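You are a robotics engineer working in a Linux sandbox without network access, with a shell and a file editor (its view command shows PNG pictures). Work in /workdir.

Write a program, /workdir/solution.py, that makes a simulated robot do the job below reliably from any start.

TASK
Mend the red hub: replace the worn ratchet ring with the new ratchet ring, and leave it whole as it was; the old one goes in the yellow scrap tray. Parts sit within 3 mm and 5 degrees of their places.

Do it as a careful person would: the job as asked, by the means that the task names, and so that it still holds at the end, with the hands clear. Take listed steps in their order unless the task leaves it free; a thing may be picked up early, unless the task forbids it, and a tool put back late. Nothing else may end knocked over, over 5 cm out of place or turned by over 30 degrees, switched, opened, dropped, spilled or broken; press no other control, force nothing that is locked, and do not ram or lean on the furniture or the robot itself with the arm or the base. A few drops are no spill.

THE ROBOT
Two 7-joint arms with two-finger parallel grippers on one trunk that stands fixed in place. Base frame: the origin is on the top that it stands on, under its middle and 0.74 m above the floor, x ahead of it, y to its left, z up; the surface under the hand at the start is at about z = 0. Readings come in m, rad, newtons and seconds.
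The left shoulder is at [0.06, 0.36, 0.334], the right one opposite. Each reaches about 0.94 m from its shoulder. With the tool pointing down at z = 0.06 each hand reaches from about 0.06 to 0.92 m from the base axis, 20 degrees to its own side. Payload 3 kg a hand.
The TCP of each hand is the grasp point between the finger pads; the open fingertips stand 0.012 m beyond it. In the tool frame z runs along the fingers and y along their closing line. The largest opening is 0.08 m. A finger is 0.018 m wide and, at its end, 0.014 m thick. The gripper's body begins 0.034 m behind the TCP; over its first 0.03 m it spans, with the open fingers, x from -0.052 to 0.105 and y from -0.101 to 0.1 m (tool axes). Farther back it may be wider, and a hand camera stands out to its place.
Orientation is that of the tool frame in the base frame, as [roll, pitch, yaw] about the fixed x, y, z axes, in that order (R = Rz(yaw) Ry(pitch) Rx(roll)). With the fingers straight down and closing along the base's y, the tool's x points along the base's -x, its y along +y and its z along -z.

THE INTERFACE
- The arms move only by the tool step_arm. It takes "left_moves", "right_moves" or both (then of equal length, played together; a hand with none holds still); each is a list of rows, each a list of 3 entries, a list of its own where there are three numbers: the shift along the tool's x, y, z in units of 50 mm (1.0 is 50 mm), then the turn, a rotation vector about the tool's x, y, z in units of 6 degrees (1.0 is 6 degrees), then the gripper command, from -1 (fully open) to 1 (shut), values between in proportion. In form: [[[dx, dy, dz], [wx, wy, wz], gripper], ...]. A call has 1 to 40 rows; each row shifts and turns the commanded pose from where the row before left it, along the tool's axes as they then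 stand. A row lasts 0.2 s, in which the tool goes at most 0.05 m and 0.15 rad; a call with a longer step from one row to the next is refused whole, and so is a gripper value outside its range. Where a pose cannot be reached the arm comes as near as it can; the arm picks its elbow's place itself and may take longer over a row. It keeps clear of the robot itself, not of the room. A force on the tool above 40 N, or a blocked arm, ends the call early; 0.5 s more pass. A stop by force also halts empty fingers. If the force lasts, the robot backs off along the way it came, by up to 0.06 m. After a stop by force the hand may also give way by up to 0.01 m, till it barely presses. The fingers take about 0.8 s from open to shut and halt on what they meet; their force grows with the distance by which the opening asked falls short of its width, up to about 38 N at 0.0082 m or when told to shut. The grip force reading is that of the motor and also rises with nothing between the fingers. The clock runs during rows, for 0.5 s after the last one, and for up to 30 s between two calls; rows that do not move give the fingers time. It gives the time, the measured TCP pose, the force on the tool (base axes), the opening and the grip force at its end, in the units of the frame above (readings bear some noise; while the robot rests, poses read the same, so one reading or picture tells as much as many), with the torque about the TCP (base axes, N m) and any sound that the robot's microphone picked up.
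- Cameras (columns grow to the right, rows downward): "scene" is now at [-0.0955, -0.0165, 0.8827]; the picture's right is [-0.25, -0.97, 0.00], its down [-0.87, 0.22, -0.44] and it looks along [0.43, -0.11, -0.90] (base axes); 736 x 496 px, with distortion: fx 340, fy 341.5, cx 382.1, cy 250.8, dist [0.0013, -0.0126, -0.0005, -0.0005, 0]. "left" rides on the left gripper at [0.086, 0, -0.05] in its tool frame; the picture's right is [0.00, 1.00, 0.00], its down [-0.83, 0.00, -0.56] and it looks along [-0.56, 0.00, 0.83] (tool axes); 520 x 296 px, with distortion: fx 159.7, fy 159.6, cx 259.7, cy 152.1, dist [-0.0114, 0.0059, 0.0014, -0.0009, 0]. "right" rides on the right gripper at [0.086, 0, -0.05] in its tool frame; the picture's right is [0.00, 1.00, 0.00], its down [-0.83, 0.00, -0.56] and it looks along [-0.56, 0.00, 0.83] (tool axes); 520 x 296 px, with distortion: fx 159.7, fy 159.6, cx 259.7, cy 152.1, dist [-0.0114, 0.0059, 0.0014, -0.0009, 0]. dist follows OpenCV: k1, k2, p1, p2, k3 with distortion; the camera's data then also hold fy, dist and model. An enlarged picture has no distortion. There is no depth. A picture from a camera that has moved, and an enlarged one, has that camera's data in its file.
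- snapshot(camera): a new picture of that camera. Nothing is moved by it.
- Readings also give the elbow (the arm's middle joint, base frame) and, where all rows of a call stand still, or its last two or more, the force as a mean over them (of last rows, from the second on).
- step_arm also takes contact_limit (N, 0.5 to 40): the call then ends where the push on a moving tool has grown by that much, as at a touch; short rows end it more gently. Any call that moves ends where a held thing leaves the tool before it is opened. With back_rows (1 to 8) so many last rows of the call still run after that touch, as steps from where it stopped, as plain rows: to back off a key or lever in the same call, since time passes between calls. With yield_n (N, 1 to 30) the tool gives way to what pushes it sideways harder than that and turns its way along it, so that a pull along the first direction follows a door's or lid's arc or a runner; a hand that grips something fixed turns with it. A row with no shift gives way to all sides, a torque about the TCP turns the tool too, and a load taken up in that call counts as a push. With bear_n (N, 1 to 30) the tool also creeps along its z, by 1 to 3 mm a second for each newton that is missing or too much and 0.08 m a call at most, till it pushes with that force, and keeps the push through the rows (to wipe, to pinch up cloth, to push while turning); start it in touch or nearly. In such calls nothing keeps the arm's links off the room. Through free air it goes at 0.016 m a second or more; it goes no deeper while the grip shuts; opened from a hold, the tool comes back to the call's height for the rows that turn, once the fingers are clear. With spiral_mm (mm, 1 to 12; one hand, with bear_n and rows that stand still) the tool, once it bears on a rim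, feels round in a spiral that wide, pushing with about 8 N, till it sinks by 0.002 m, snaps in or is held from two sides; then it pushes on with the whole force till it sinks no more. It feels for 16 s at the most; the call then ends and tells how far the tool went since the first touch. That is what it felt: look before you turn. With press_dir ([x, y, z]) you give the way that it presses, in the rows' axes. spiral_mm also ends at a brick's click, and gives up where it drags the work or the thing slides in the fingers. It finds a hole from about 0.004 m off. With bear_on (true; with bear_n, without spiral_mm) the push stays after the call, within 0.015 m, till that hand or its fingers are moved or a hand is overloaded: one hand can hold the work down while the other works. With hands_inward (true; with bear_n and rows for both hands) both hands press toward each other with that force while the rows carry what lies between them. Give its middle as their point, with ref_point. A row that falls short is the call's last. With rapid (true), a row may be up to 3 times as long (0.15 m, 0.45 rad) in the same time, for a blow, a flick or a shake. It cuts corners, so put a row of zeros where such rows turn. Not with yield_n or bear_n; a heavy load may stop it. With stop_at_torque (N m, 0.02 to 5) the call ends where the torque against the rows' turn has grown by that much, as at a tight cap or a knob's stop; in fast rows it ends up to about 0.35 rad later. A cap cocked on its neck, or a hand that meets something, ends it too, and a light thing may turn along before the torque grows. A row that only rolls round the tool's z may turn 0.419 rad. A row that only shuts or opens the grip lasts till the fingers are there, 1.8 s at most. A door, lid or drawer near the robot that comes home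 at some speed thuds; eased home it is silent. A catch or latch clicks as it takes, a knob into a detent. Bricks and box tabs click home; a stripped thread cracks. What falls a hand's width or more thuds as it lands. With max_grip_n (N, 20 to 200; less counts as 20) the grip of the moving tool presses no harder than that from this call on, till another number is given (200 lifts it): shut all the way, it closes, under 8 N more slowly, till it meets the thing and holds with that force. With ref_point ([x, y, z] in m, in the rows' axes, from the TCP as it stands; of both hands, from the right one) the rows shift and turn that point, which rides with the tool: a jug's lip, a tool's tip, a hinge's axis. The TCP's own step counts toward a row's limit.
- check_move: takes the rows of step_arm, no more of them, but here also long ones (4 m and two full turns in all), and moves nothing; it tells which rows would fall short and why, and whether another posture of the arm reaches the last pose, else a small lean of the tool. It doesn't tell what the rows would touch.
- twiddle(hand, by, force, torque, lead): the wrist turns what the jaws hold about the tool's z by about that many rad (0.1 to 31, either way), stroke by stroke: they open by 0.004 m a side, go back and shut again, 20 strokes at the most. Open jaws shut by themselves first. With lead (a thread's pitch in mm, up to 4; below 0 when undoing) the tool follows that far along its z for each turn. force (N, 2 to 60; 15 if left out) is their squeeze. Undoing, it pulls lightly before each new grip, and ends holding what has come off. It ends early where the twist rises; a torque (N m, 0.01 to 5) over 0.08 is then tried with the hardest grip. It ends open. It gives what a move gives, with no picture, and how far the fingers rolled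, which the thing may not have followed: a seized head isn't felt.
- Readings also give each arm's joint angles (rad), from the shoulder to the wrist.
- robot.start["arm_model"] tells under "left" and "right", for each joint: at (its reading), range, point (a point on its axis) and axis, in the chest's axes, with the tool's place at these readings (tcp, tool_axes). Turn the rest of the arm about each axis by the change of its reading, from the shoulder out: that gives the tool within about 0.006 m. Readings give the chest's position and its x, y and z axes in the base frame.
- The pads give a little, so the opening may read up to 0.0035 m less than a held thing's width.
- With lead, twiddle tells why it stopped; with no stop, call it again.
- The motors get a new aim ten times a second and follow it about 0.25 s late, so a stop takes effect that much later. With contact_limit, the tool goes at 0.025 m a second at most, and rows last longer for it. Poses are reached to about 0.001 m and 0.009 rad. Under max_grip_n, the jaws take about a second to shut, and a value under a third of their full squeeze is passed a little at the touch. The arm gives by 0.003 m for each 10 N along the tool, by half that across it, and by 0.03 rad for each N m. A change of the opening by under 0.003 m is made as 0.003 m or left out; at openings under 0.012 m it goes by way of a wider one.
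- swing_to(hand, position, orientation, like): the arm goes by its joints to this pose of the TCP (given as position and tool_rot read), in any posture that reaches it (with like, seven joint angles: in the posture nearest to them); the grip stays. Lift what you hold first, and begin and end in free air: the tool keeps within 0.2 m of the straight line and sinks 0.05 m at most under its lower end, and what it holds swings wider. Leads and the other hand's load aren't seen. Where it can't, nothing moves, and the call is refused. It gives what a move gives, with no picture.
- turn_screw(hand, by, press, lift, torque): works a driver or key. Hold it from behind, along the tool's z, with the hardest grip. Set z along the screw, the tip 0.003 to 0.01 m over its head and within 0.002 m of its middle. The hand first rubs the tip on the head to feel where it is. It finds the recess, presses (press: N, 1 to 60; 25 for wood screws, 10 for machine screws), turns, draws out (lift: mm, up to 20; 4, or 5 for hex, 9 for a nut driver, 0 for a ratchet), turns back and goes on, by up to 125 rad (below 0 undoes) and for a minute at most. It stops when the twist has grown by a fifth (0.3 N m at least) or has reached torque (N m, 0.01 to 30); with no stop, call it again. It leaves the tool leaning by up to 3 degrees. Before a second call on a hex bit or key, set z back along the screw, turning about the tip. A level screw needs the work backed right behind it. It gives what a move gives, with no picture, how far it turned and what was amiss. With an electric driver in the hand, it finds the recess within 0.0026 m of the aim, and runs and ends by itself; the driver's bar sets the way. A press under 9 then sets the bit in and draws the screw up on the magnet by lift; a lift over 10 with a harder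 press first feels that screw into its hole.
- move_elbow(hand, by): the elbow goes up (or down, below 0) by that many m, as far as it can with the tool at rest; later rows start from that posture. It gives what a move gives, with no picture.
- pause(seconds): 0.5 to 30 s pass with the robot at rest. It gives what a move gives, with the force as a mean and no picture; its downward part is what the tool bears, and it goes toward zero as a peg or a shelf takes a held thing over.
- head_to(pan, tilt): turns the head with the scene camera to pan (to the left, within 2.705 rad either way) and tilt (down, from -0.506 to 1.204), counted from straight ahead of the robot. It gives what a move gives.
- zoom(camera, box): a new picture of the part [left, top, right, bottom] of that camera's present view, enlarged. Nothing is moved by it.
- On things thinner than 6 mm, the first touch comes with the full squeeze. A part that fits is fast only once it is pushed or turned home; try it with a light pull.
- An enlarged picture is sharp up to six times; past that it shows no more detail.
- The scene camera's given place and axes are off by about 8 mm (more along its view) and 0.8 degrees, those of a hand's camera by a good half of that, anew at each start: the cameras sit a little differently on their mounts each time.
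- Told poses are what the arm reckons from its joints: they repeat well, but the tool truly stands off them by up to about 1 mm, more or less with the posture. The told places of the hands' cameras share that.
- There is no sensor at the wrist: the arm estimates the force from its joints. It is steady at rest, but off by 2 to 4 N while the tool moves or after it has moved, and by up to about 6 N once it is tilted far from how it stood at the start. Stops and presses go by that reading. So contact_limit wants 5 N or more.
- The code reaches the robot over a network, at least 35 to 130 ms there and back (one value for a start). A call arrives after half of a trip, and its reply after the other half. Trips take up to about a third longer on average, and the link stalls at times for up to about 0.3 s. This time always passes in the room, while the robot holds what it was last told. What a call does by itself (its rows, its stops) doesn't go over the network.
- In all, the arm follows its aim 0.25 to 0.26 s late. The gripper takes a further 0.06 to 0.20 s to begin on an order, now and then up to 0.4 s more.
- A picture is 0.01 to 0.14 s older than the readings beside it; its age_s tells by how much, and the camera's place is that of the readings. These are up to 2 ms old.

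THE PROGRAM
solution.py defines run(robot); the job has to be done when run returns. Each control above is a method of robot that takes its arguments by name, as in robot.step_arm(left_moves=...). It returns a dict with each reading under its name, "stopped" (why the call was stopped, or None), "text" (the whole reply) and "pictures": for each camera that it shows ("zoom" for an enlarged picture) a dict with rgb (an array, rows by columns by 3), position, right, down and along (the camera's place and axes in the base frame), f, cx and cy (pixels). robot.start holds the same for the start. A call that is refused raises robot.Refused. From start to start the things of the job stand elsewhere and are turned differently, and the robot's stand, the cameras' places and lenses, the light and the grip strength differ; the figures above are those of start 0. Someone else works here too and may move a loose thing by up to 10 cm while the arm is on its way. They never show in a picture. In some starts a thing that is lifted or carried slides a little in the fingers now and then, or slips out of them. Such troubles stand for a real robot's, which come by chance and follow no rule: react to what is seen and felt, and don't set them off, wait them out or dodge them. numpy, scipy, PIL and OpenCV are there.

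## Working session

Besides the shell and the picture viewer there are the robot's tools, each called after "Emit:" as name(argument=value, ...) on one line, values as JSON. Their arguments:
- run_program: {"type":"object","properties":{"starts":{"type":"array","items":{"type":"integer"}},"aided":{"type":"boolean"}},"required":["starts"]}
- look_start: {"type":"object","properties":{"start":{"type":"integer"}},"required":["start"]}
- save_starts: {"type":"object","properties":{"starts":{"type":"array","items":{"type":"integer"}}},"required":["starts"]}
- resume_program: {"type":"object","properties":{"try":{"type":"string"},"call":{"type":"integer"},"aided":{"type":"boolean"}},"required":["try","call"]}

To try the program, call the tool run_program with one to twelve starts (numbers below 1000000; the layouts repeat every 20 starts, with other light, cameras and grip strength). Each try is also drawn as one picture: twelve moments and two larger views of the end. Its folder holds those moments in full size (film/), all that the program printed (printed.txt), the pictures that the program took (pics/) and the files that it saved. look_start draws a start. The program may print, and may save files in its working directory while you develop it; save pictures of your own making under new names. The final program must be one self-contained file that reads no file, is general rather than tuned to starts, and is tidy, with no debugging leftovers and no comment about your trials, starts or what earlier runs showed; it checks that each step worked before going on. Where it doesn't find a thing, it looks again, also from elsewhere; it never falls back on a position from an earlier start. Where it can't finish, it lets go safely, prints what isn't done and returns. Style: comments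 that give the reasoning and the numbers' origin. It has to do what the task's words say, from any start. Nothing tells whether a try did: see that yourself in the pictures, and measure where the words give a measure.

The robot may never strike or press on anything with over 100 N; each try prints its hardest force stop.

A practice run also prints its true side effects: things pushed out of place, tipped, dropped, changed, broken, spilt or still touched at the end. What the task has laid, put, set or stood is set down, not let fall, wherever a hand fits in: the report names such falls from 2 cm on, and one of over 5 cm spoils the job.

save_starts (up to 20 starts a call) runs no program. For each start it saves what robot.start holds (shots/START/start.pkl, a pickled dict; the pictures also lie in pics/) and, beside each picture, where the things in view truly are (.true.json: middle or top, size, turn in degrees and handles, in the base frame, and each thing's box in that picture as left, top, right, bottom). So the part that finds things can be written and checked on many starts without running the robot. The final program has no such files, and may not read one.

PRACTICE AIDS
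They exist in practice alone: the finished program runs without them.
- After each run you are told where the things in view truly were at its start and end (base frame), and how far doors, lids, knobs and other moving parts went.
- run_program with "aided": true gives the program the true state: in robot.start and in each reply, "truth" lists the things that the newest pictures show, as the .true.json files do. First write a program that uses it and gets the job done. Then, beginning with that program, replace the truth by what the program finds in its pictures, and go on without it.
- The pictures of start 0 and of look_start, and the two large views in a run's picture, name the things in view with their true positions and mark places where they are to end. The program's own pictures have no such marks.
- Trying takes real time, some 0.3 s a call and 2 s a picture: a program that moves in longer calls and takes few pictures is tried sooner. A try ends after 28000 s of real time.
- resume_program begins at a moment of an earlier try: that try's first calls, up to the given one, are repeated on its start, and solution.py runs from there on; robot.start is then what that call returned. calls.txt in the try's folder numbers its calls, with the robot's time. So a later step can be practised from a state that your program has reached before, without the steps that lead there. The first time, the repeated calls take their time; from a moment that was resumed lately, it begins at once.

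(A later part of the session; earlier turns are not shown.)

```bash
cd /workdir && wc -l src/*.py && cat runs/011_start1/out.txt | cut -c1-260 | head -120; echo ------; cat runs/011_start6/out.txt | cut -c1-260 | head -150
```

```text
   29 src/a_head.py
   68 src/b_geometry.py
  161 src/c_edges.py
  126 src/d_parts.py
  237 src/e_arm.py
  191 src/f_bench.py
   71 src/g_grips.py
  340 src/h_job.py
  306 src/i_job2.py
 1529 total
  1 step_ l 1.4 [0.4789, -0.0758, 0.4801] [-0.3, -2.4, -1.3] 0.0799 [0.61, 0.15, 0.22] 
  2 swing l 2.7 [0.5771, 0.0977, 0.4847] [1.6, -3.2, -2.0] 0.0799 [0.41, 0.06, 0.06] 
  3 swing l 4 [0.6097, 0.2854, 0.488] [-0.7, -2.1, 0.2] 0.0799 [0.23, -0.02, -0.1] 
  4 swing l 6.1 [0.5795, 0.4616, 0.4887] [-0.6, -3.3, -0.7] 0.0799 [-0.18, -0.1, -0.01] 
  5 swing l 7.3 [0.4927, 0.6141, 0.4886] [0.8, -1.8, -1.5] 0.0799 [-0.5, -0.19, -0.02] 
  6 swing l 8.8 [0.3683, 0.7216, 0.485] [2.6, -2.3, -0.1] 0.0799 [-0.86, -0.27, -0.01] 
  7 swing l 10.8 [0.2241, 0.7788, 0.4801] [-1.3, -2.6, 0.8] 0.0799 [-1.18, -0.35, -0.02] 
  8 step_ r 12.2 [0.3849, -0.4169, 0.48] [0.7, -1.8, -1.9] 0.0799 [-0.14, -0.72, -0.02] 
  9 swing r 13.4 [0.3864, -0.5095, 0.4835] [1.6, -0.4, -0.4] 0.0799 [-0.41, -0.62, -0.01] 
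  10 swing r 14.8 [0.3603, -0.6065, 0.4857] [0.7, 0.5, -0.1] 0.0799 [-0.68, -0.53, -0.01] 
  11 swing r 16.7 [0.3061, -0.6988, 0.4836] [1.5, 0.3, -1.8] 0.0799 [-0.91, -0.44, -0.03] 
  12 swing r 17.9 [0.2228, -0.7791, 0.4801] [0.6, -0.8, -1.0] 0.0799 [-1.18, -0.35, -0.02] 
  13 swing l 19.4 [0.2229, 0.7794, 0.48] [-1.0, -4.4, 1.0] 0.0799 [-1.18, -0.35, -0.02] 
  15 zoom
scene [(array([ 0.26 , -0.216]), np.float32(0.6032962)), (array([ 0.448, -0.332]), np.float32(0.29598308)), (array([0.396, 0.496]), np.float32(0.21729158)), (array([ 0.668, -0.108]), np.float32(0.19473758)), (array([ 0.468, -0.216]), np.float32(0.12640382))]
  16 swing l 23.3 [0.3525, 0.6769, 0.4765] [-0.8, -1.6, -0.4] 0.0799 [-0.85, -0.36, 0.0] 
  17 swing l 24.6 [0.4336, 0.5363, 0.4741] [-0.2, -3.4, -1.1] 0.0799 [-0.48, -0.37, -0.01] 
  18 swing l 26.1 [0.4549, 0.3818, 0.4745] [1.0, -0.1, -0.5] 0.0799 [-0.13, -0.38, -0.0] 
  19 swing l 28.2 [0.4176, 0.2356, 0.4766] [0.5, -2.8, 0.5] 0.0799 [0.21, -0.38, 0.01] 
  20 swing l 29.6 [0.3294, 0.1191, 0.4802] [-0.2, -2.0, -1.3] 0.0799 [0.57, -0.39, 0.01] 
  22 step_ l 30.8 [0.3299, 0.1212, 0.4193] [0.0, -2.3, -0.4] 0.0799 [0.56, -0.39, 0.02] 
  23 step_ l 32.1 [0.33, 0.1213, 0.4194] [1.0, -2.3, 0.0] 0.0304 [0.56, -0.39, 0.02] 
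  24 zoom
  25 step_ l 33.4 [0.3301, 0.1213, 0.4194] [1.1, -2.3, -0.1] 0.0799 [0.56, -0.39, 0.02] 
  26 zoom
  27 swing l 35.2 [0.2827, 0.0116, 0.4197] [0.5, -2.0, -2.1] 0.0799 [0.81, -0.29, 0.03] 
  28 swing l 36.7 [0.1961, -0.0858, 0.4195] [-0.4, -3.4, -1.7] 0.0799 [1.14, -0.19, -0.02] 
  30 step_ l 37.5 [0.1974, -0.0856, 0.3981] [-0.5, -3.9, 1.0] 0.0799 [1.13, -0.18, -0.02] 
  31 zoom
  32 zoom
  33 zoom
  34 zoom
  35 swing l 38.9 [0.2709, -0.0994, 0.4043] [-1.0, -3.2, -1.4] 0.0799 [1.07, -0.04, -0.07] 
  36 swing l 40 [0.3488, -0.0992, 0.4042] [0.7, -2.7, -0.6] 0.0799 [0.99, 0.11, -0.11] 
  37 swing l 41.1 [0.4272, -0.0849, 0.3977] [0.1, -4.5, -1.3] 0.0799 [0.78, 0.26, -0.01] 
  38 zoom
  39 zoom
  40 zoom
  41 zoom
  42 swing l 42.6 [0.3777, -0.1534, 0.3981] [0.1, -3.0, -2.1] 0.0799 [0.86, 0.32, 0.05] 
  43 swing l 43.6 [0.3165, -0.2161, 0.3985] [-1.0, -4.2, -1.8] 0.0799 [1.0, 0.38, 0.04] 
  44 zoom
  45 zoom
  46 zoom
  47 zoom
  48 swing l 45.2 [0.3629, -0.2645, 0.3969] [-0.8, -4.9, -0.1] 0.0799 [1.0, 0.5, 0.0] 
  49 swing l 46.4 [0.4101, -0.305, 0.3984] [-1.5, -1.6, -0.8] 0.0799 [0.97, 0.63, 0.01] 
  50 zoom
  51 zoom
  52 zoom
  53 zoom
  54 swing l 47.9 [0.3026, -0.3347, 0.397] [-1.2, -2.1, -0.1] 0.0799 [1.1, 0.66, 0.03] 
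  55 swing_to REFUSED it found no way there; nothing moved
  56 step_ l 48.7 [0.3037, -0.3347, 0.3991] [-1.7, -2.5, -0.7] 0.0799 [1.1, 0.66, 0.03] 
  57 swing l 49.9 [0.2607, -0.3361, 0.4025] [0.5, -3.7, 0.4] 0.0799 [1.17, 0.52, 0.02] 
  58 swing_to REFUSED it found no way there; nothing moved
  59 swing l 52.1 [0.2401, -0.3339, 0.4017] [0.2, -5.0, -0.7] 0.0799 [1.2, 0.43, 0.05] 
  60 swing_to REFUSED it found no way there; nothing moved
  61 swing_to REFUSED it found no way there; nothing moved
survey hub 0.5721 [ 0.26  -0.212]
  62 swing l 54.7 [0.2495, -0.2749, 0.4011] [-0.8, -4.4, 1.0] 0.0799 [1.2, 0.29, 0.04] 
  63 swing l 55.8 [0.2603, -0.2122, 0.402] [-0.7, -4.3, -0.1] 0.0799 [1.2, 0.14, 0.04] 
  64 left hand would fall short: row 4, 5, 6, 7, 8, 9, 10 (row 4: the arm would meet the other arm; short by 0.007 m and 0.0 rad; no clear posture reaches the last pose from here; it does with the tool tur
  65 swing l 57.8 [0.2603, -0.2118, 0.402] [0.0, -3.4, -1.7] 0.0799 [1.22, 0.14, 0.01] 
  67 step_ l 60.1 [0.2591, -0.212, 0.2202] [-2.1, -2.8, 1.0] 0.0799 [1.2, 0.3, 0.04] 
  68 zoom
whole hub 0.687 [ 0.2602 -0.2153  0.0004] [ 0.3569  0.7611  7.1193  7.7858  6.604  -1.267 ] [ 4.8729  4.3172 -0.7581]
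likely new ring [(array([ 0.248, -0.616]), np.float32(0.49454534)), (array([ 0.272, -0.488]), np.float32(0.49064556)), (array([0.172, 0.36 ]), np.float32(0.4327705)), (array([0.172, 0.296]), np.float32(0.42796278)), (array([ 0.312, -0.616]), np.float32(0.41158
  69 step_ l 64.3 [0.2592, -0.2116, 0.4796] [-2.7, -3.3, -0.7] 0.0799 [1.17, 0.15, 0.08] 
  70 swing l 65.7 [0.4292, -0.0926, 0.4841] [-0.8, -4.1, 0.0] 0.0799 [0.94, 0.08, -0.06] 
  71 swing l 67.8 [0.5427, 0.0702, 0.4871] [0.6, -2.2, -0.5] 0.0799 [0.74, 0.0, -0.21] 
  72 swing l 69.4 [0.5912, 0.2568, 0.4891] [0.0, -2.3, -0.5] 0.0799 [0.21, -0.06, -0.02] 
  73 swing l 70.7 [0.5716, 0.4402, 0.4894] [-0.5, -2.5, -0.4] 0.0799 [-0.12, -0.14, -0.04] 
  74 swing l 72.2 [0.4934, 0.5983, 0.4873] [-0.1, -1.9, 0.8] 0.0799 [-0.51, -0.21, 0.0] 
  75 swing l 73.7 [0.3709, 0.7151, 0.4848] [0.8, -1.3, -0.8] 0.0799 [-0.87, -0.28, 0.02] 
  76 swing l 75.7 [0.2226, 0.7785, 0.4799] [-1.1, -4.4, -1.4] 0.0799 [-1.18, -0.35, -0.02] 
  77 swing r 77.8 [0.3526, -0.6763, 0.4757] [0.5, -0.2, -0.3] 0.0799 [-0.84, -0.35, -0.0] 
  78 swing r 79.2 [0.4332, -0.5358, 0.4746] [0.7, -2.7, 0.6] 0.0799 [-0.47, -0.37, -0.01] 
  79 swing r 81.2 [0.4552, -0.3818, 0.4747] [2.0, -1.5, -1.1] 0.0799 [-0.13, -0.37, -0.0] 
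  80 swing r 82.7 [0.4168, -0.2359, 0.4762] [2.4, -1.6, -1.6] 0.0799 [0.21, -0.38, 0.01] 
  81 swing r 84 [0.3301, -0.12, 0.4793] [3.1, -2.3, 0.0] 0.0799 [0.57, -0.39, 0.01] 
  83 step_ r 86 [0.3295, -0.1197, 0.4203] [1.3, -2.7, -0.3] 0.0799 [0.56, -0.39, 0.02] 
  84 step_ r 87.2 [0.3295, -0.1199, 0.4202] [1.3, -2.2, -0.1] 0.0297 [0.56, -0.39, 0.02] 
  85 zoom
  86 step_ r 88.7 [0.3295, -0.1199, 0.4202] [1.3, -2.3, -0.1] 0.0799 [0.56, -0.39, 0.02] 
  87 zoom
  88 swing r 90.6 [0.3755, -0.2196, 0.4229] [2.5, -0.6, -0.1] 0.0799 [0.29, -0.48, 0.0] 
  89 swing r 92 [0.3889, -0.3237, 0.4242] [1.0, 1.6, -2.2] 0.0799 [0.02, -0.56, -0.01] 
  90 swing r 93.2 [0.3704, -0.4229, 0.4252] [2.2, 0.4, -0.4] 0.0799 [-0.26, -0.65, -0.01] 
  91 swing r 94.4 [0.3256, -0.5088, 0.4242] [1.7, 0.1, -0.3] 0.0799 [-0.54, -0.74, -0.02] 
  92 swing r 95.6 [0.2581, -0.574, 0.4229] [2.0, 0.1, -0.2] 0.0799 [-0.84, -0.82, -0.01] 
  93 swing r 96.8 [0.1778, -0.6153, 0.4201] [2.6, 0.2, -2.7] 0.0799 [-1.09, -0.91, -0.04] 
  95 step_ r 98.4 [0.1786, -0.6158, 0.3201] [1.9, -1.9, -0.2] 0.0799 [-1.09, -0.88, -0.04] 
  96 step_ r 99.2 [0.1786, -0.6159, 0.3206] [1.9, -1.9, -0.3] 0.0799 [-1.09, -0.88, -0.04] 
  97 zoom
Traceback (most recent call last):
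  File "solution.py", line 1557, in run
    try: _run(r)
         ~~~~^^^
  File "solution.py", line 1525, in run
    job.mend()
    ~~~~~~~~^^
  File "solution.py", line 1497, in mend
    if not any(self.inspect(self.new, place) for place in places):
           ~~~^^^^^^^^^^^^^^^^^^^^^^^^^^^^^^^^^^^^^^^^^^^^^^^^^^^
  File "solution.py", line 1497, in <genexpr>
    if not any(self.inspect(self.new, place) for place in places):
               ~~~~~~~~~~~~^^^^^^^^^^^^^^^^^
  File "solution.py", line 1164, in inspect
    self.bench.refine(views[-1])
    ~~~~~~~~~~~~~~~~~^^^^^^^^^^^
  File "solution.py", line 759, in refine
    self.carve(view, bare(view, self.free[0]))
                     ~~~~^^^^^^^^^^^^^^^^^^^^
  File "solution.py", line 689, in bare
    tint = (view.smooth ** 2 + 0.01) / view.grey
           ~~~~~~~~~~~~~~~~~~~~~~~~~~^~~~~~~~~~~
TypeError: unsupported operand type(s) for /: 'float' and 'NoneType'

## cpu 5.725 calls 98
------
  1 step_ l 1 [0.4847, -0.0166, 0.4798] [0.4, -1.0, 1.5] 0.08 [0.64, 0.02, 0.08] 
  2 swing l 3 [0.5637, 0.1428, 0.4827] [-0.9, -0.4, 0.1] 0.08 [0.47, -0.04, -0.06] 
  3 swing l 4.2 [0.5871, 0.3151, 0.4849] [0.5, -0.8, 1.5] 0.08 [0.12, -0.1, -0.03] 
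  4 swing l 5.7 [0.5547, 0.4789, 0.4848] [-0.8, 0.8, 2.0] 0.08 [-0.22, -0.17, -0.01] 
  5 swing l 7.7 [0.475, 0.618, 0.4842] [-0.9, 0.1, -1.5] 0.08 [-0.54, -0.23, -0.01] 
  6 swing l 9.2 [0.359, 0.7203, 0.4828] [-0.4, 1.4, 2.0] 0.08 [-0.88, -0.29, 0.0] 
  7 swing l 11.2 [0.2235, 0.7787, 0.48] [-1.6, 1.5, -0.8] 0.08 [-1.18, -0.35, -0.02] 
  8 step_ r 12.4 [0.2885, -0.4252, 0.4803] [1.7, 0.5, -0.7] 0.08 [-0.14, -1.02, -0.08] 
  9 swing r 13.8 [0.3101, -0.5006, 0.4919] [0.7, 0.5, -1.5] 0.08 [-0.51, -0.84, -0.0] 
  10 swing r 14.9 [0.3101, -0.5891, 0.4966] [2.1, 0.6, -1.0] 0.08 [-0.71, -0.68, -0.02] 
  11 swing r 16.2 [0.2818, -0.6852, 0.493] [1.6, -1.0, -1.7] 0.08 [-0.94, -0.52, -0.03] 
  12 swing r 18.2 [0.2238, -0.7782, 0.4797] [0.6, -0.5, -0.2] 0.08 [-1.17, -0.35, -0.02] 
  13 swing l 19 [0.2231, 0.7791, 0.4792] [-1.0, -0.4, 0.8] 0.08 [-1.18, -0.35, -0.02] 
  15 zoom
scene [(array([ 0.3 , -0.22]), np.float32(0.5986789)), (array([0.408, 0.548]), np.float32(0.3039639)), (array([ 0.516, -0.368]), np.float32(0.26714608)), (array([ 0.684, -0.108]), np.float32(0.21058828)), (array([ 0.52 , -0.252]), np.float32(0.1497303)), (arra
  16 swing l 22.2 [0.3542, 0.6757, 0.4754] [-1.4, 0.1, 0.1] 0.08 [-0.85, -0.35, 0.0] 
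  17 swing l 24.4 [0.4344, 0.536, 0.4742] [-0.9, 1.3, 0.5] 0.08 [-0.48, -0.36, -0.01] 
  18 swing l 25.7 [0.4551, 0.382, 0.4738] [0.6, 0.0, 0.9] 0.08 [-0.13, -0.37, -0.0] 
  19 swing l 27.1 [0.417, 0.2363, 0.4756] [-0.8, 0.3, 0.8] 0.08 [0.22, -0.38, 0.01] 
  20 swing l 29.2 [0.3305, 0.1208, 0.4794] [-0.1, 1.5, 1.9] 0.08 [0.57, -0.38, 0.0] 
  22 step_ l 30.6 [0.3299, 0.1199, 0.4193] [-1.3, 0.3, -0.2] 0.08 [0.56, -0.39, 0.02] 
  23 step_ l 31.8 [0.3299, 0.1198, 0.4194] [-1.3, -0.9, -1.5] 0.0299 [0.56, -0.39, 0.02] 
  24 zoom
  25 step_ l 33.1 [0.3299, 0.1198, 0.4193] [-1.3, -0.9, -1.6] 0.08 [0.56, -0.39, 0.02] 
  26 zoom
  27 swing l 34.9 [0.3005, 0.0129, 0.4215] [-1.0, 0.4, 0.6] 0.08 [0.8, -0.25, 0.02] 
  28 swing l 36 [0.2366, -0.0893, 0.4189] [-0.8, 0.7, 1.2] 0.08 [0.99, -0.12, 0.05] 
  30 step_ l 36.9 [0.2371, -0.0898, 0.3988] [-2.2, -0.3, 1.9] 0.08 [0.98, -0.11, 0.06] 
  31 zoom
  32 zoom
  33 zoom
  34 zoom
  35 swing l 38.5 [0.3122, -0.1041, 0.4069] [-2.2, 1.2, 0.0] 0.08 [0.92, 0.05, 0.01] 
  36 swing l 40.4 [0.3898, -0.1051, 0.4062] [-0.8, 0.7, 0.8] 0.08 [0.86, 0.21, -0.02] 
  37 swing l 41.5 [0.4667, -0.0898, 0.3982] [-1.3, 0.0, 0.8] 0.08 [0.73, 0.38, 0.01] 
  38 zoom
  39 zoom
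  40 zoom
  41 zoom
  42 swing l 43.7 [0.4175, -0.1575, 0.3984] [-1.3, 1.8, 1.1] 0.08 [0.81, 0.43, 0.06] 
  43 swing l 44.7 [0.3577, -0.2193, 0.3984] [0.0, -0.9, -0.5] 0.08 [0.99, 0.48, -0.01] 
  44 zoom
  45 zoom
  46 zoom
  47 zoom
  48 swing l 48.5 [0.3779, -0.2455, 0.382] [1.1, 0.6, 0.7] 0.08 [1.0, 0.44, 0.05] 
  49 swing l 50.9 [0.3843, -0.275, 0.3836] [-1.8, 1.0, 0.3] 0.08 [1.05, 0.39, 0.07] 
  50 swing l 53.3 [0.37, -0.3095, 0.3983] [-0.6, 3.4, -0.4] 0.08 [1.18, 0.35, -0.01] 
  51 zoom
  52 zoom
  53 zoom
  54 zoom
  55 swing l 56.6 [0.3253, -0.3085, 0.3913] [-1.1, 1.1, 1.6] 0.08 [1.16, 0.33, 0.04] 
  56 swing l 59.4 [0.2751, -0.3084, 0.3903] [-0.4, 1.5, 1.4] 0.08 [1.26, 0.31, -0.04] 
  57 swing_to REFUSED it found no way there; nothing moved
  58 step_ l 60.3 [0.2752, -0.3086, 0.3984] [-1.6, 0.9, 0.9] 0.08 [1.26, 0.31, -0.04] 
  59 swing l 62.8 [0.2437, -0.3064, 0.3981] [-1.7, 0.9, 0.5] 0.08 [1.22, 0.24, 0.06] 
  60 swing l 65.3 [0.2122, -0.3014, 0.3987] [-0.7, 1.5, 1.4] 0.08 [1.28, 0.18, 0.04] 
  61 swing_to REFUSED it found no way there; nothing moved
  62 swing_to REFUSED it found no way there; nothing moved
survey hub 0.5679 [ 0.308 -0.212]
  63 swing l 69.2 [0.2605, -0.2625, 0.3949] [-2.3, 1.6, 0.4] 0.08 [1.29, 0.19, -0.05] 
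  64 swing l 71.6 [0.3078, -0.2119, 0.3982] [0.4, -1.3, 0.2] 0.08 [1.14, 0.2, 0.03] 
  66 step_ l 74.1 [0.3081, -0.2118, 0.2196] [0.1, 0.4, 2.6] 0.08 [1.12, 0.35, 0.05] 
  67 zoom
  68 swing l 76.2 [0.3076, -0.2116, 0.2196] [0.7, 1.4, 1.7] 0.08 [1.16, 0.34, 0.0] 
  69 zoom
whole hub 0.6865 [ 0.3097 -0.2148 -0.    ] [ 0.8774 -1.5824  2.7726 -0.6451  7.5992 -4.3288] [ 1.9749  3.6699 -3.5879]
likely new ring [(array([ 0.768, -0.124]), np.float32(0.72245044)), (array([ 0.16 , -0.096]), np.float32(0.54228467)), (array([ 0.304, -0.616]), np.float32(0.4909711)), (array([ 0.316, -0.492]), np.float32(0.4903577)), (array([0.22 , 0.356]), np.float32(0.4490
  70 swing l 78.8 [0.2522, -0.1786, 0.225] [-1.0, 0.6, -0.6] 0.08 [1.16, 0.2, 0.07] 
  71 swing l 80 [0.2021, -0.1379, 0.2249] [-1.3, 1.7, 1.9] 0.08 [1.16, 0.05, 0.13] 
  72 swing l 81.2 [0.1573, -0.0906, 0.2192] [-0.2, 1.3, -0.4] 0.08 [1.18, -0.09, 0.18] 
  74 step_ l 83 [0.157, -0.092, 0.0799] [-1.2, 1.5, -0.1] 0.08 [1.18, 0.27, 0.16] 
  75 step_ l 83.8 [0.1569, -0.0919, 0.0802] [-1.3, 1.4, -0.1] 0.08 [1.18, 0.27, 0.16] 
  76 zoom
  77 step_ l 86.6 [0.1563, -0.0925, 0.3198] [0.0, 1.0, 3.2] 0.08 [1.18, -0.24, 0.17] 
  78 swing l 89.6 [0.1594, -0.0962, 0.3203] [0.3, 0.6, 0.1] 0.08 [1.32, -0.23, 0.04] 
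  79 swing l 92.7 [0.1615, -0.1007, 0.3199] [-0.1, -0.5, 0.2] 0.08 [1.38, -0.21, -0.03] 
  81 step_ l 95.4 [0.1615, -0.1007, 0.0798] [-0.5, 0.4, 1.1] 0.08 [1.33, 0.28, 0.02] 
  82 step_ l 96.2 [0.1616, -0.1006, 0.0803] [-0.4, 0.2, 1.2] 0.08 [1.33, 0.28, 0.02] 
  83 zoom
   shows new ring 0.7602 0.9918 [ 0.1607 -0.0967  0.0092] 179.7
  84 step_ l 99.2 [0.162, -0.1005, 0.22] [-0.8, 1.7, -0.5] 0.08 [1.29, -0.06, 0.06] 
  85 swing l 101.4 [0.194, -0.1342, 0.2232] [-1.6, 0.0, 2.8] 0.08 [1.23, 0.04, 0.07] 
  86 swing l 103.6 [0.2303, -0.1653, 0.2255] [-0.2, 2.5, 1.9] 0.08 [1.23, 0.14, 0.03] 
  87 swing l 105.8 [0.2692, -0.192, 0.224] [0.0, 2.3, 0.0] 0.08 [1.19, 0.25, 0.02] 
  88 swing l 108.1 [0.3094, -0.2145, 0.2201] [-1.0, 2.4, -0.2] 0.08 [1.14, 0.35, 0.02] 
  89 zoom
   seat end cap [-0.2344 -0.1529  0.1906]
   shows end cap 0.6622 0.9557 [ 0.3094 -0.2149  0.1602] 0.764
  90 swing l 109 [0.3094, -0.2144, 0.2201] [-1.0, 2.5, -0.2] 0.08 [1.14, 0.35, 0.02] 
  92 step_ l 110.3 [0.3094, -0.2144, 0.2201] [-1.0, 2.4, -0.3] 0.0345 [1.14, 0.35, 0.02] 
  93 step_ l 111.1 [0.3094, -0.2144, 0.2201] [-1.0, 2.4, -0.3] 0.0345 [1.14, 0.35, 0.02] 
  94 step_ l 111.8 [0.3096, -0.2153, 0.2198] [-0.2, 0.8, -0.2] 0.0345 [1.14, 0.36, 0.02] 
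  95 step_ l 112.6 [0.3084, -0.2153, 0.2199] [-1.2, 1.0, 1.1] 0.0345 [1.14, 0.35, 0.02] 
  96 step_ l 117.8 [0.3085, -0.2152, 0.1744] [-0.5, 1.4, 0.3] 0.0345 [1.14, 0.42, 0.03] 
  97 step_ l 118.8 [0.3084, -0.2151, 0.1743] [-0.7, 1.7, 0.6] 0.0212 [1.14, 0.42, 0.03] 
  98 step_ l 121 [0.3084, -0.2151, 0.1875] [-0.3, -0.6, 0.5] 0.0212 [1.14, 0.4, 0.03]  heard: pop
  99 step_ l 122.4 [0.3087, -0.2154, 0.2053] [-0.3, 1.9, -0.9] 0.0212 [1.14, 0.38, 0.03] 
  100 step_ l 123.4 [0.3085, -0.2148, 0.2249] [-1.1, 0.4, -0.5] 0.0212 [1.13, 0.35, 0.03] 
  101 swing l 124.4 [0.2451, -0.1954, 0.2265] [-0.4, 0.6, -0.1] 0.0212 [1.18, 0.23, 0.07] 
  102 swing l 125.5 [0.1861, -0.1677, 0.225] [-0.4, 0.6, 0.7] 0.0212 [1.36, 0.12, -0.02] 
  104 step_ l 127.5 [0.1874, -0.1675, 0.0579] [0.6, 0.7, 0.1] 0.0212 [1.33, 0.47, 0.0] 
  106 zoom
   free 96 0.8956
  107 step_ l 130.2 [0.1875, -0.1677, 0.2578] [-1.5, 0.2, -0.2] 0.0212 [1.31, 0.07, 0.02]  left hand out of reach, approached as far as the arm can: row 9 (row 9: the arm would meet
  108 swing l 131.6 [0.2175, -0.1249, 0.3935] [-0.9, 1.4, 0.2] 0.0212 [1.21, -0.08, -0.02] 
  109 swing l 132.7 [0.2365, -0.0894, 0.3982] [-1.0, 0.7, -0.4] 0.0212 [1.0, -0.12, 0.04] 
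  110 zoom
  111 zoom
  112 zoom
  113 zoom
  114 swing l 134.3 [0.3118, -0.1046, 0.4063] [-1.4, 0.2, -0.5] 0.0212 [0.95, 0.05, -0.0] 
  115 swing l 135.4 [0.39, -0.1044, 0.4064] [-2.2, 0.4, 1.1] 0.0212 [0.87, 0.21, -0.04] 
  116 swing l 136.5 [0.4675, -0.0902, 0.3984] [-0.1, 0.6, -0.5] 0.0212 [0.72, 0.38, 0.02] 
  117 zoom
  118 zoom
  119 zoom
  120 zoom
  121 swing l 139 [0.3578, -0.219, 0.398] [-2.3, -0.9, 1.5] 0.0212 [0.99, 0.48, -0.01] 
  122 zoom
  123 zoom
  124 zoom
  125 zoom
  126 swing l 142.7 [0.3774, -0.245, 0.3821] [0.4, 0.7, -0.3] 0.0212 [0.99, 0.44, 0.07] 
  127 swing l 145.1 [0.3854, -0.2753, 0.3833] [-1.9, -0.5, 0.2] 0.0212 [1.05, 0.4, 0.06] 
  128 swing l 147.5 [0.3697, -0.3091, 0.3981] [0.0, 3.4, 0.9] 0.0212 [1.19, 0.35, -0.03] 
  129 zoom
  130 zoom
  131 zoom
  132 zoom
  133 swing l 150.8 [0.3253, -0.3077, 0.3918] [-1.2, 0.7, 0.1] 0.0212 [1.18, 0.33, 0.01] 
  134 swing l 153.6 [0.2753, -0.3082, 0.3913] [-0.4, 0.2, 0.2] 0.0212 [1.23, 0.31, -0.02] 
  135 swing_to REFUSED it found no way there; nothing moved
  136 step_ l 154.5 [0.2748, -0.3083, 0.3978] [-2.4, 1.3, 0.2] 0.0212 [1.23, 0.31, -0.01] 
  137 swing l 156.9 [0.2443, -0.3066, 0.3984] [0.5, 1.2, 1.2] 0.0212 [1.19, 0.24, 0.09] 
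  138 swing l 159.4 [0.2124, -0.3015, 0.3987] [1.2, 0.8, 0.1] 0.0212 [1.23, 0.18, 0.1] 
  139 swing_to REFUSED it found no way there; nothing moved
  140 swing_to REFUSED it found no way there; nothing moved
## something has moved where the part was to go
  141 swing l 163.6 [0.1968, -0.2379, 0.3976] [-0.5, 1.8, 1.7] 0.0212 [1.28, 0.06, 0.05] 
  142 swing l 166.2 [0.1878, -0.1668, 0.399] [-1.3, 0.5, 1.6] 0.0212 [1.25, -0.06, 0.08] 
  143 left hand would fall short: row 5, 6, 7, 8, 9, 10, 11, 12, 13, 14, 15, 16, 17 (row 5: the arm would meet the other arm; short by 0.016 m and 0.0 rad; another posture of the arm reaches the last pose)
  144 swing l 168.6 [0.2738, -0.1362, 0.3985] [-0.9, 0.5, 1.4] 0.0212 [1.17, -0.06, -0.0] 
  145 swing l 170.8 [0.3526, -0.0914, 0.3996] [1.0, 0.0, -0.2] 0.0212 [1.09, -0.07, -0.09] 
  147 step_ l 174.4 [0.351, -0.0915, 0.058] [-0.4, -1.4, 1.0] 0.0212 [1.05, 0.46, -0.05] 
  149 zoom
   free 96 1
  150 zoom
   in hand [-0.0304  0.0814 -0.4694] [ 0.0266 -0.1047  0.0001]
```

```bash
cd /workdir && cat src/a_head.py src/b_geometry.py src/c_edges.py src/d_parts.py
```

```text
"""Mend the red hub: change its worn ratchet ring for the new one.

The service leaflet gives the order on the upright axle: ratchet ring, spring,
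freehub body, end cap. Cap, body and spring are stood on the bench, the worn
ring is laid in the scrap tray, and the hub is built up again with the new ring.

Every place comes from this run's pictures. Each part is measured just before it
is gripped, in the fingers before it is set down, and again where it was left.
A part that is not where it should be is searched for, and stood up if need be.

Lengths are in metres and angles in radians, unless mm or degrees are named.
"""
import itertools

import cv2
import numpy as np
from numpy.linalg import inv, norm
from scipy.spatial.transform import Rotation

MM = 0.001
DEG = np.pi / 180


class Trouble(Exception):
    """A step did not work out. The job looks again and goes on from what it sees."""


class Stuck(Exception):
    """The job cannot go on."""


# ---------------------------------------------------------------- poses
# A pose is a 4 x 4 matrix that takes a thing's own coordinates to the base's.

def frame(axes=np.eye(3), origin=(0, 0, 0)):
    pose = np.eye(4)
    pose[:3, :3], pose[:3, 3] = axes, origin
    return pose


def shift(x=0.0, y=0.0, z=0.0):
    return frame(origin=(x, y, z))


def turn(x=0.0, y=0.0, z=0.0):
    return frame(cv2.Rodrigues(np.array([x, y, z], float))[0])


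def nudge(six):
    """The pose for three shifts and a rotation vector."""
    return shift(*six[:3]) @ turn(*six[3:])


def carry(pose, points):
    return np.asarray(points) @ pose[:3, :3].T + pose[:3, 3]


def rotvec(pose):
    return Rotation.from_matrix(pose[:3, :3]).as_rotvec()


def gap(a, b):
    """The distance and the angle between two poses."""
    return norm(a[:3, 3] - b[:3, 3]), norm(rotvec(inv(a) @ b))


def between(a, b, share):
    """The pose that lies this share of the straight way from a to b."""
    pose = a @ turn(*rotvec(inv(a) @ b) * share)
    pose[:3, 3] += (b[:3, 3] - a[:3, 3]) * share
    return pose


def hand_down(place, yaw=0.0, tilt=0.0):
    """Fingers down. At yaw 0 the camera is on the robot's side of the hand and
    looks ahead; a positive tilt lifts it so that it looks more steeply down."""
    return shift(*place) @ turn(z=yaw) @ turn(y=np.pi + tilt)


def lean(pose):
    """The angle between a pose's z axis and the vertical."""
    return np.arccos(np.clip(pose[2, 2], -1, 1))


def grid(*axes):
    return np.stack(np.meshgrid(*axes, indexing="ij"), -1).reshape(-1, len(axes))


def span(half, step):
    """Even steps from -half to half, with 0 among them."""
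    count = int(round(half / step))
    return np.arange(-count, count + 1) * step


def ring_of(radius, z, count=24):
    angle = np.linspace(0, 2 * np.pi, count, endpoint=False)
    return np.c_[radius * np.cos(angle), radius * np.sin(angle), np.full(count, z)]


# ---------------------------------------------------------------- seeing
# Things are measured by laying the edges of their shapes over a picture. The
# hub and all its parts are round, so one kind of shape serves for all of them.

class Shape:
    """A solid of revolution about z, given by its sections as (radius, z) in mm.
    Every corner of a section is a circular edge, and so is a change of colour."""

    CELL = 0.2 * MM

    def __init__(self, *sections):
        self.sections = [np.array(s, float) * MM for s in sections]
        corners = np.vstack(self.sections)
        self.radius = corners[:, 0].max()
        self.low, self.high = corners[:, 1].min(), corners[:, 1].max()
        solid = np.zeros(self._cell(self.radius, self.high)[::-1] + 4, np.uint8)
        for section in self.sections:
            cv2.fillPoly(solid, [self._cell(*section.T).T.astype(np.int32)], 1)
        # Worn down by two cells, or every edge would be hidden by its own face.
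        self.solid = cv2.erode(solid, np.ones((5, 5), np.uint8)) > 0

    def _cell(self, radius, z):
        return np.rint(np.array([radius, z - self.low + 3 * self.CELL]) / self.CELL).astype(int)

    def hides(self, points, eye):
        ray = eye - points
        ray /= norm(ray, axis=1, keepdims=True)
        steps = np.linspace(0.1, 1, 60) ** 2 * np.hypot(2 * self.radius, self.high - self.low)
        way = points[:, None] + steps[:, None] * ray[:, None]
        col, row = self._cell(np.hypot(way[..., 0], way[..., 1]), way[..., 2])
        rows, cols = self.solid.shape
        return self.solid[np.clip(row, 0, rows - 1), np.clip(col, 0, cols - 1)].any(1)

    def edges(self, eye, step=1.5 * MM):
        """Points and tangents of the circles and outlines that show from eye."""
        points, tangents = [], []
        for section in self.sections:
            for (r, z), (dr, dz) in zip(section, np.roll(section, -1, 0) - section):
                angle = np.linspace(0, 2 * np.pi, int(2 * np.pi * r / step), endpoint=False)
                points.append(np.c_[r * np.cos(angle), r * np.sin(angle), z + 0 * angle])
                tangents.append(np.c_[-np.sin(angle), np.cos(angle), 0 * angle])
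                if dz < 2 * step:
                    continue
                graze = (r + dr / dz * (eye[2] - z)) / np.hypot(*eye[:2])
                for side in (-1, 1) if abs(graze) < 1 else ():
                    angle = np.arctan2(eye[1], eye[0]) + side * np.arccos(graze)
                    way = np.array([dr * np.cos(angle), dr * np.sin(angle), dz])
                    share = np.arange(step / 2, dz, step)[:, None] / dz
                    points.append([r * np.cos(angle), r * np.sin(angle), z] + share * way)
                    tangents.append(way / norm(way) + 0 * share)
        points, tangents = np.vstack(points), np.vstack(tangents)
        seen = ~self.hides(points, eye)
        return points[seen], tangents[seen]

    def skin(self, eye):
        """Points in the middle of the faces that show from eye."""
        middles = np.vstack([(s + np.roll(s, 1, 0)) / 2 for s in self.sections])
        points = np.vstack([ring_of(*middle) for middle in middles])
        return points[~self.hides(points, eye)]


class View:
    """An enlarged (so undistorted) picture with its camera's pose."""

    def __init__(self, picture, camera, tool=None):
        self.rgb, self.focal = picture["rgb"], picture["f"]
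        self.middle = np.array([picture["cx"], picture["cy"]])
        self.size = np.array(self.rgb.shape[1::-1])
        self.camera, self.tool = camera, tool
        self.grey = None                # the bench's colour in this camera
        # The root evens out the contrast between dark and bright things.
        self.smooth = cv2.GaussianBlur(np.sqrt(self.rgb.astype(np.float32) / 255), (0, 0), 1.0)
        gx, gy = (cv2.Sobel(self.smooth, cv2.CV_32F, *d, scale=1 / 8) for d in ((1, 0), (0, 1)))
        # Edge direction as a doubled angle, so that light-dark equals dark-light.
        field = np.dstack([(gx * gx - gy * gy).mean(2), (2 * gx * gy).mean(2)])
        self.slope = np.sqrt((gx * gx + gy * gy).mean(2))
        self.grain = float(np.percentile(self.slope, 25))
        self.fields = {0: field / (self.slope[..., None] ** 2 + (4 * self.grain) ** 2)}

    def pixels(self, points):
        """Where points given in the camera's own frame show."""
        return self.middle + self.focal * points[..., :2] / np.maximum(points[..., 2:], MM)

    def project(self, points):
        return self.pixels(carry(inv(self.camera), points))

    def on_level(self, pixels, z):
        """The points at height z that show at these pixels."""
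        flat = (np.asarray(pixels, float) - self.middle) / self.focal
        ray = np.append(flat, np.ones_like(flat[..., :1]), -1) @ self.camera[:3, :3].T
        eye = self.camera[:3, 3]
        return eye + ray * (z - eye[2]) / np.minimum(ray[..., 2:], -1e-3)

    def holds(self, pixels, border=2):
        return ((pixels >= border) & (pixels < self.size - border)).all(-1)

    def trace(self, pose, points, tangents):
        """Pixels and unit normals of edges, their pose given in the camera's frame."""
        pixels = self.pixels(carry(pose, points))
        way = self.pixels(carry(pose, points + 0.1 * MM * tangents)) - pixels
        return pixels, way[:, ::-1] * [1, -1] / (norm(way, axis=1, keepdims=True) + 1e-9)

    def agreement(self, pose, points, tangents, moves=np.zeros((1, 3)), blur=0):
        """How well the picture's edges run along these (0 for chance, 1 at best),
        for each of the moves, which are shifts in the camera's frame."""
        normals = self.trace(pose, points, tangents)[1]
        doubled = np.c_[normals[:, 0] ** 2 - normals[:, 1] ** 2, 2 * normals.prod(1)]
        if blur not in self.fields:
            self.fields[blur] = cv2.GaussianBlur(self.fields[0], (0, 0), blur)
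        field = self.fields[blur]
        points = carry(pose, points).astype(np.float32)
        batches = np.array_split(moves.astype(np.float32), len(moves) // 5000 + 1)
        return np.concatenate([
            (sample(field, self.pixels(points + batch[:, None])) * doubled).sum(2).mean(1)
            for batch in batches])

    def offsets(self, pixels, normals, reach):
        """How far along its normal the nearest good edge lies from each pixel,
        and a weight from 0 to 1 for how clear that edge is."""
        steps = span(reach + 1, 0.5)
        line = sample(self.smooth, pixels[:, None] + steps[:, None] * normals[:, None])
        slope = np.sqrt(((line[:, 2:] - line[:, :-2]) ** 2).mean(2))
        left, mid, right = slope[:, :-2], slope[:, 1:-1], slope[:, 2:]
        clear = mid ** 2 / (mid ** 2 + (5 * self.grain) ** 2) * (mid >= left) * (mid > right)
        steps = steps[2:-2]
        best = (clear * mid ** 0.3 * np.exp(-(steps / reach) ** 2)).argmax(1)
        a, b, c, weight = (v[np.arange(len(best)), best] for v in (left, mid, right, clear))
        peak = steps[best] + 0.25 * (c - a) / np.maximum(2 * b - a - c, 1e-6) * (weight > 0)
        return peak, weight * self.holds(pixels, reach + 1)


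def sample(image, pixels):
    return cv2.remap(image, pixels.astype(np.float32), None, cv2.INTER_LINEAR)


def fit(model, start, spread, reaches=(6, 4, 3, 2, 2, 1.5), prior=None):
    """Refine the numbers of a model until its edges lie on those of the pictures.

    model(numbers) lists (view, pose in that camera's frame, points, tangents).
    Each number is drawn to its prior value, within about its spread."""
    numbers, spread = np.array(start, float), np.array(spread, float)
    prior = numbers.copy() if prior is None else prior
    for reach in reaches:
        edges = model(numbers)
        traced = [view.trace(*rest) for view, *rest in edges]
        found = [edge[0].offsets(*t, reach) for edge, t in zip(edges, traced)]
        pixels, normals, miss, weight = map(np.concatenate, (*zip(*traced), *zip(*found)))
        slopes = []
        for change in np.diag(spread) * 0.01:
            moved = [v.pixels(carry(pose, p)) for v, pose, p, _ in model(numbers + change)]
            slopes.append(((np.vstack(moved) - pixels) * normals).sum(1) / 0.01)
        slopes, step = np.array(slopes), np.zeros(len(numbers))
        for _ in range(4):
            # Cauchy weights let stray edges go; 0.3 because neighbours err alike.
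            trust = 0.3 * weight / (1 + ((miss - step @ slopes) / (0.4 * reach)) ** 2)
            step = np.linalg.solve(slopes * trust @ slopes.T + np.eye(len(step)),
                                   slopes @ (trust * miss) + (prior - numbers) / spread)
        numbers += step * spread
    return numbers


# ---------------------------------------------------------------- the things
# Sizes in mm, measured in close-ups. The hub's heights count from the bench,
# a part's from its own underside.

HUB = Shape([(0, 105), (29, 105), (29, 108), (21.2, 108), (21.2, 117), (20, 118),
             (15.2, 118), (15.2, 119), (9.5, 119), (9.5, 131.5), (7.5, 134.5),
             (7.5, 168), (6.1, 170), (0, 170)])
RING = Shape([(10, 0.5), (14.6, 0.5), (14.6, 9), (10, 9)])
SPRING = Shape([(11.3, 0.5), (12.6, 0.5), (12.6, 6.7), (11.3, 6.7)])
BODY = Shape([(16, 0), (20, 0), (20, 4.5), (17.3, 4.5), (17.3, 38.5), (15.5, 40),
              (13.2, 40), (9.2, 40), (7.9, 40), (7.9, 17), (16, 17)])
CAP = Shape([(7.6, 0), (11, 0), (11, 10), (9.5, 11.5), (9.5, 16), (6, 16), (6, 10), (7.6, 10)])

AXLE_TOP = HUB.high
PLATE_TOP = 8 * MM                      # of the blue plate under the hub's clamp
TRAY_FLOOR, TRAY_RIM = 4 * MM, 30 * MM


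class Part:
    """One loose part of the hub, and what is known of its whereabouts."""

    def __init__(self, name, shape, colour, width, height, wall, seat, hold, topples,
                 any_side=False):
        self.name, self.shape, self.colour = name, shape, colour
        self.width, self.height = width * MM, height * MM
        self.wall = np.array(wall) * MM     # between these heights it has that width
        self.seat = seat * MM           # height of its underside on the hub
        self.hold = hold * MM           # height of the TCP over its underside in a grip
        self.topples = topples * DEG    # leaning less than this, it falls back on its foot
        self.any_side = any_side        # either side may be up
        self.middle = shift(z=self.height / 2)
        self.pose = None                # None while nobody knows where it is
        self.where = "hub"              # "hub" (seated), "axle", "bench", "tray" or "hand"
        self.in_hand = None             # its pose in the tool's frame
        self.tilt = None                # the hand's tilt that stands it up, if it had fallen
        self.relayed = False            # it was left on the bench for the other arm

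    def corners(self):
        """Points round its outer edges, in its own frame."""
        section = self.shape.sections[0]
        outer = section[section[:, 0] > 0.8 * self.shape.radius]
        outer[:, 1] = np.interp(outer[:, 1], [self.shape.low, self.shape.high], [0, self.height])
        return np.vstack([ring_of(radius + 0.4 * MM, z) for radius, z in outer])

    def rested(self, pose, level):
        """The same pose, raised or lowered till the part touches this level."""
        return shift(z=level - carry(pose, self.corners())[:, 2].min()) @ pose


def make_parts():
    """The fingertips stand 12 mm beyond the TCP. The holds keep them 1.3 to 3 mm
    over whatever a part rests on, and above the body's wide foot. A part topples
    at atan(radius of its foot / height of its middle)."""
    return (Part("end cap", CAP, "silver", 22, 16, (0, 10), 160, 15, 52),
            Part("freehub body", BODY, "black", 35, 40, (16, 34), 120, 24, 42),
            Part("spring", SPRING, "silver", 26, 7, (0, 7), 129, 13.3, 72, any_side=True),
            Part("worn ring", RING, "brown", 30, 9, (0, 9), 120, 14.5, 72, any_side=True),
            Part("new ring", RING, "gold", 30, 9, (0, 9), 120, 14.5, 72))


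def coloured(view, colour):
    """1 where the picture has this colour, judged against the grey of the bench."""
    red, green, blue = np.moveaxis((view.smooth ** 2 + 0.01) / view.grey, 2, 0)
    warm, cool = red / green, blue / green
    return {
        "red": warm > 2.0,
        "blue": blue > 1.35 * red,
        "gold": (cool < 0.62) & (warm > 0.95) & (warm < 1.6) & (green > 0.2),
        "brown": (warm > 1.2) & (warm < 2.2) & (cool < 1.0) & (cool > 0.55) & (green < 0.6),
        "black": np.maximum(red, green) < 0.27,
        "silver": (abs(warm - 1) < 0.2) & (abs(cool - 1) < 0.25) & (green > 0.2),
    }[colour].astype(np.float32)


def edges_seen(shape, pose, view, hub, step=1.5 * MM):
    """The edges of a shape at this pose that the view shows, the hub hiding some."""
    eye = view.camera[:3, 3]
    points, tangents = shape.edges(carry(inv(pose), eye), step)
    if hub is None or norm(pose[:2, 3] - hub[:2, 3]) > 0.03:
        return points, tangents
    seen = ~HUB.hides(carry(inv(hub) @ pose, points), carry(inv(hub), eye))
    return points[seen], tangents[seen]


def seek(shape, views, guesses, moves, spread, hub=None, costs=None, blur=0.5 * MM, tries=1):
    """Try each guess at a shape's pose with each of the moves, refine the best
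    few, and return the best pose with its agreement. spread holds how far that may
    shift along x, y, z and tip; costs what is taken off for each guess and move."""
    found = []
    for number, guess in enumerate(guesses):
        score = -costs[number] if costs is not None else 0
        for view in views:
            pose = inv(view.camera) @ guess
            edges = edges_seen(shape, guess, view, hub, max(1.5 * MM, 2.5 * blur))
            pixels = round(blur * view.focal / max(pose[2, 3], 0.05), 0)
            score = score + view.agreement(pose, *edges, moves @ view.camera[:3, :3], pixels) / len(views)
        found.append((score.max(), shift(*moves[score.argmax()]) @ guess))
    found.sort(key=lambda pair: -pair[0])
    return max((refined(shape, views, pose, spread, hub) for _, pose in found[:tries]),
               key=lambda pair: pair[1])


def refined(shape, views, pose, spread, hub):
    middle = shift(z=(shape.low + shape.high) / 2)
    edges = [edges_seen(shape, pose, view, hub) for view in views]

    def moved(numbers):
        return shift(*numbers[:3]) @ pose @ middle @ turn(*numbers[3:]) @ inv(middle)

    def model(numbers):
        return [(view, inv(view.camera) @ moved(numbers), *e) for view, e in zip(views, edges)]

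    numbers = fit(model, np.zeros(5), [*spread, spread[3]], reaches=(4, 3, 2, 2))
    return moved(numbers), np.mean([view.agreement(*rest) for view, *rest in model(numbers)])


def shows(part, pose, agreement, views):
    """Whether this really is the part: its edges agree and it has its colour."""
    shares = []
    for view in views:
        skin = carry(pose, part.shape.skin(carry(inv(pose), view.camera[:3, 3])))
        shares.append(sample(coloured(view, part.colour), view.project(skin)[None]).mean())
    dbg('   shows', part.name, agreement, np.mean(shares), pose[:3, 3], lean(pose) / DEG)  #D
    return agreement > 0.3 and np.mean(shares) > 0.4
```

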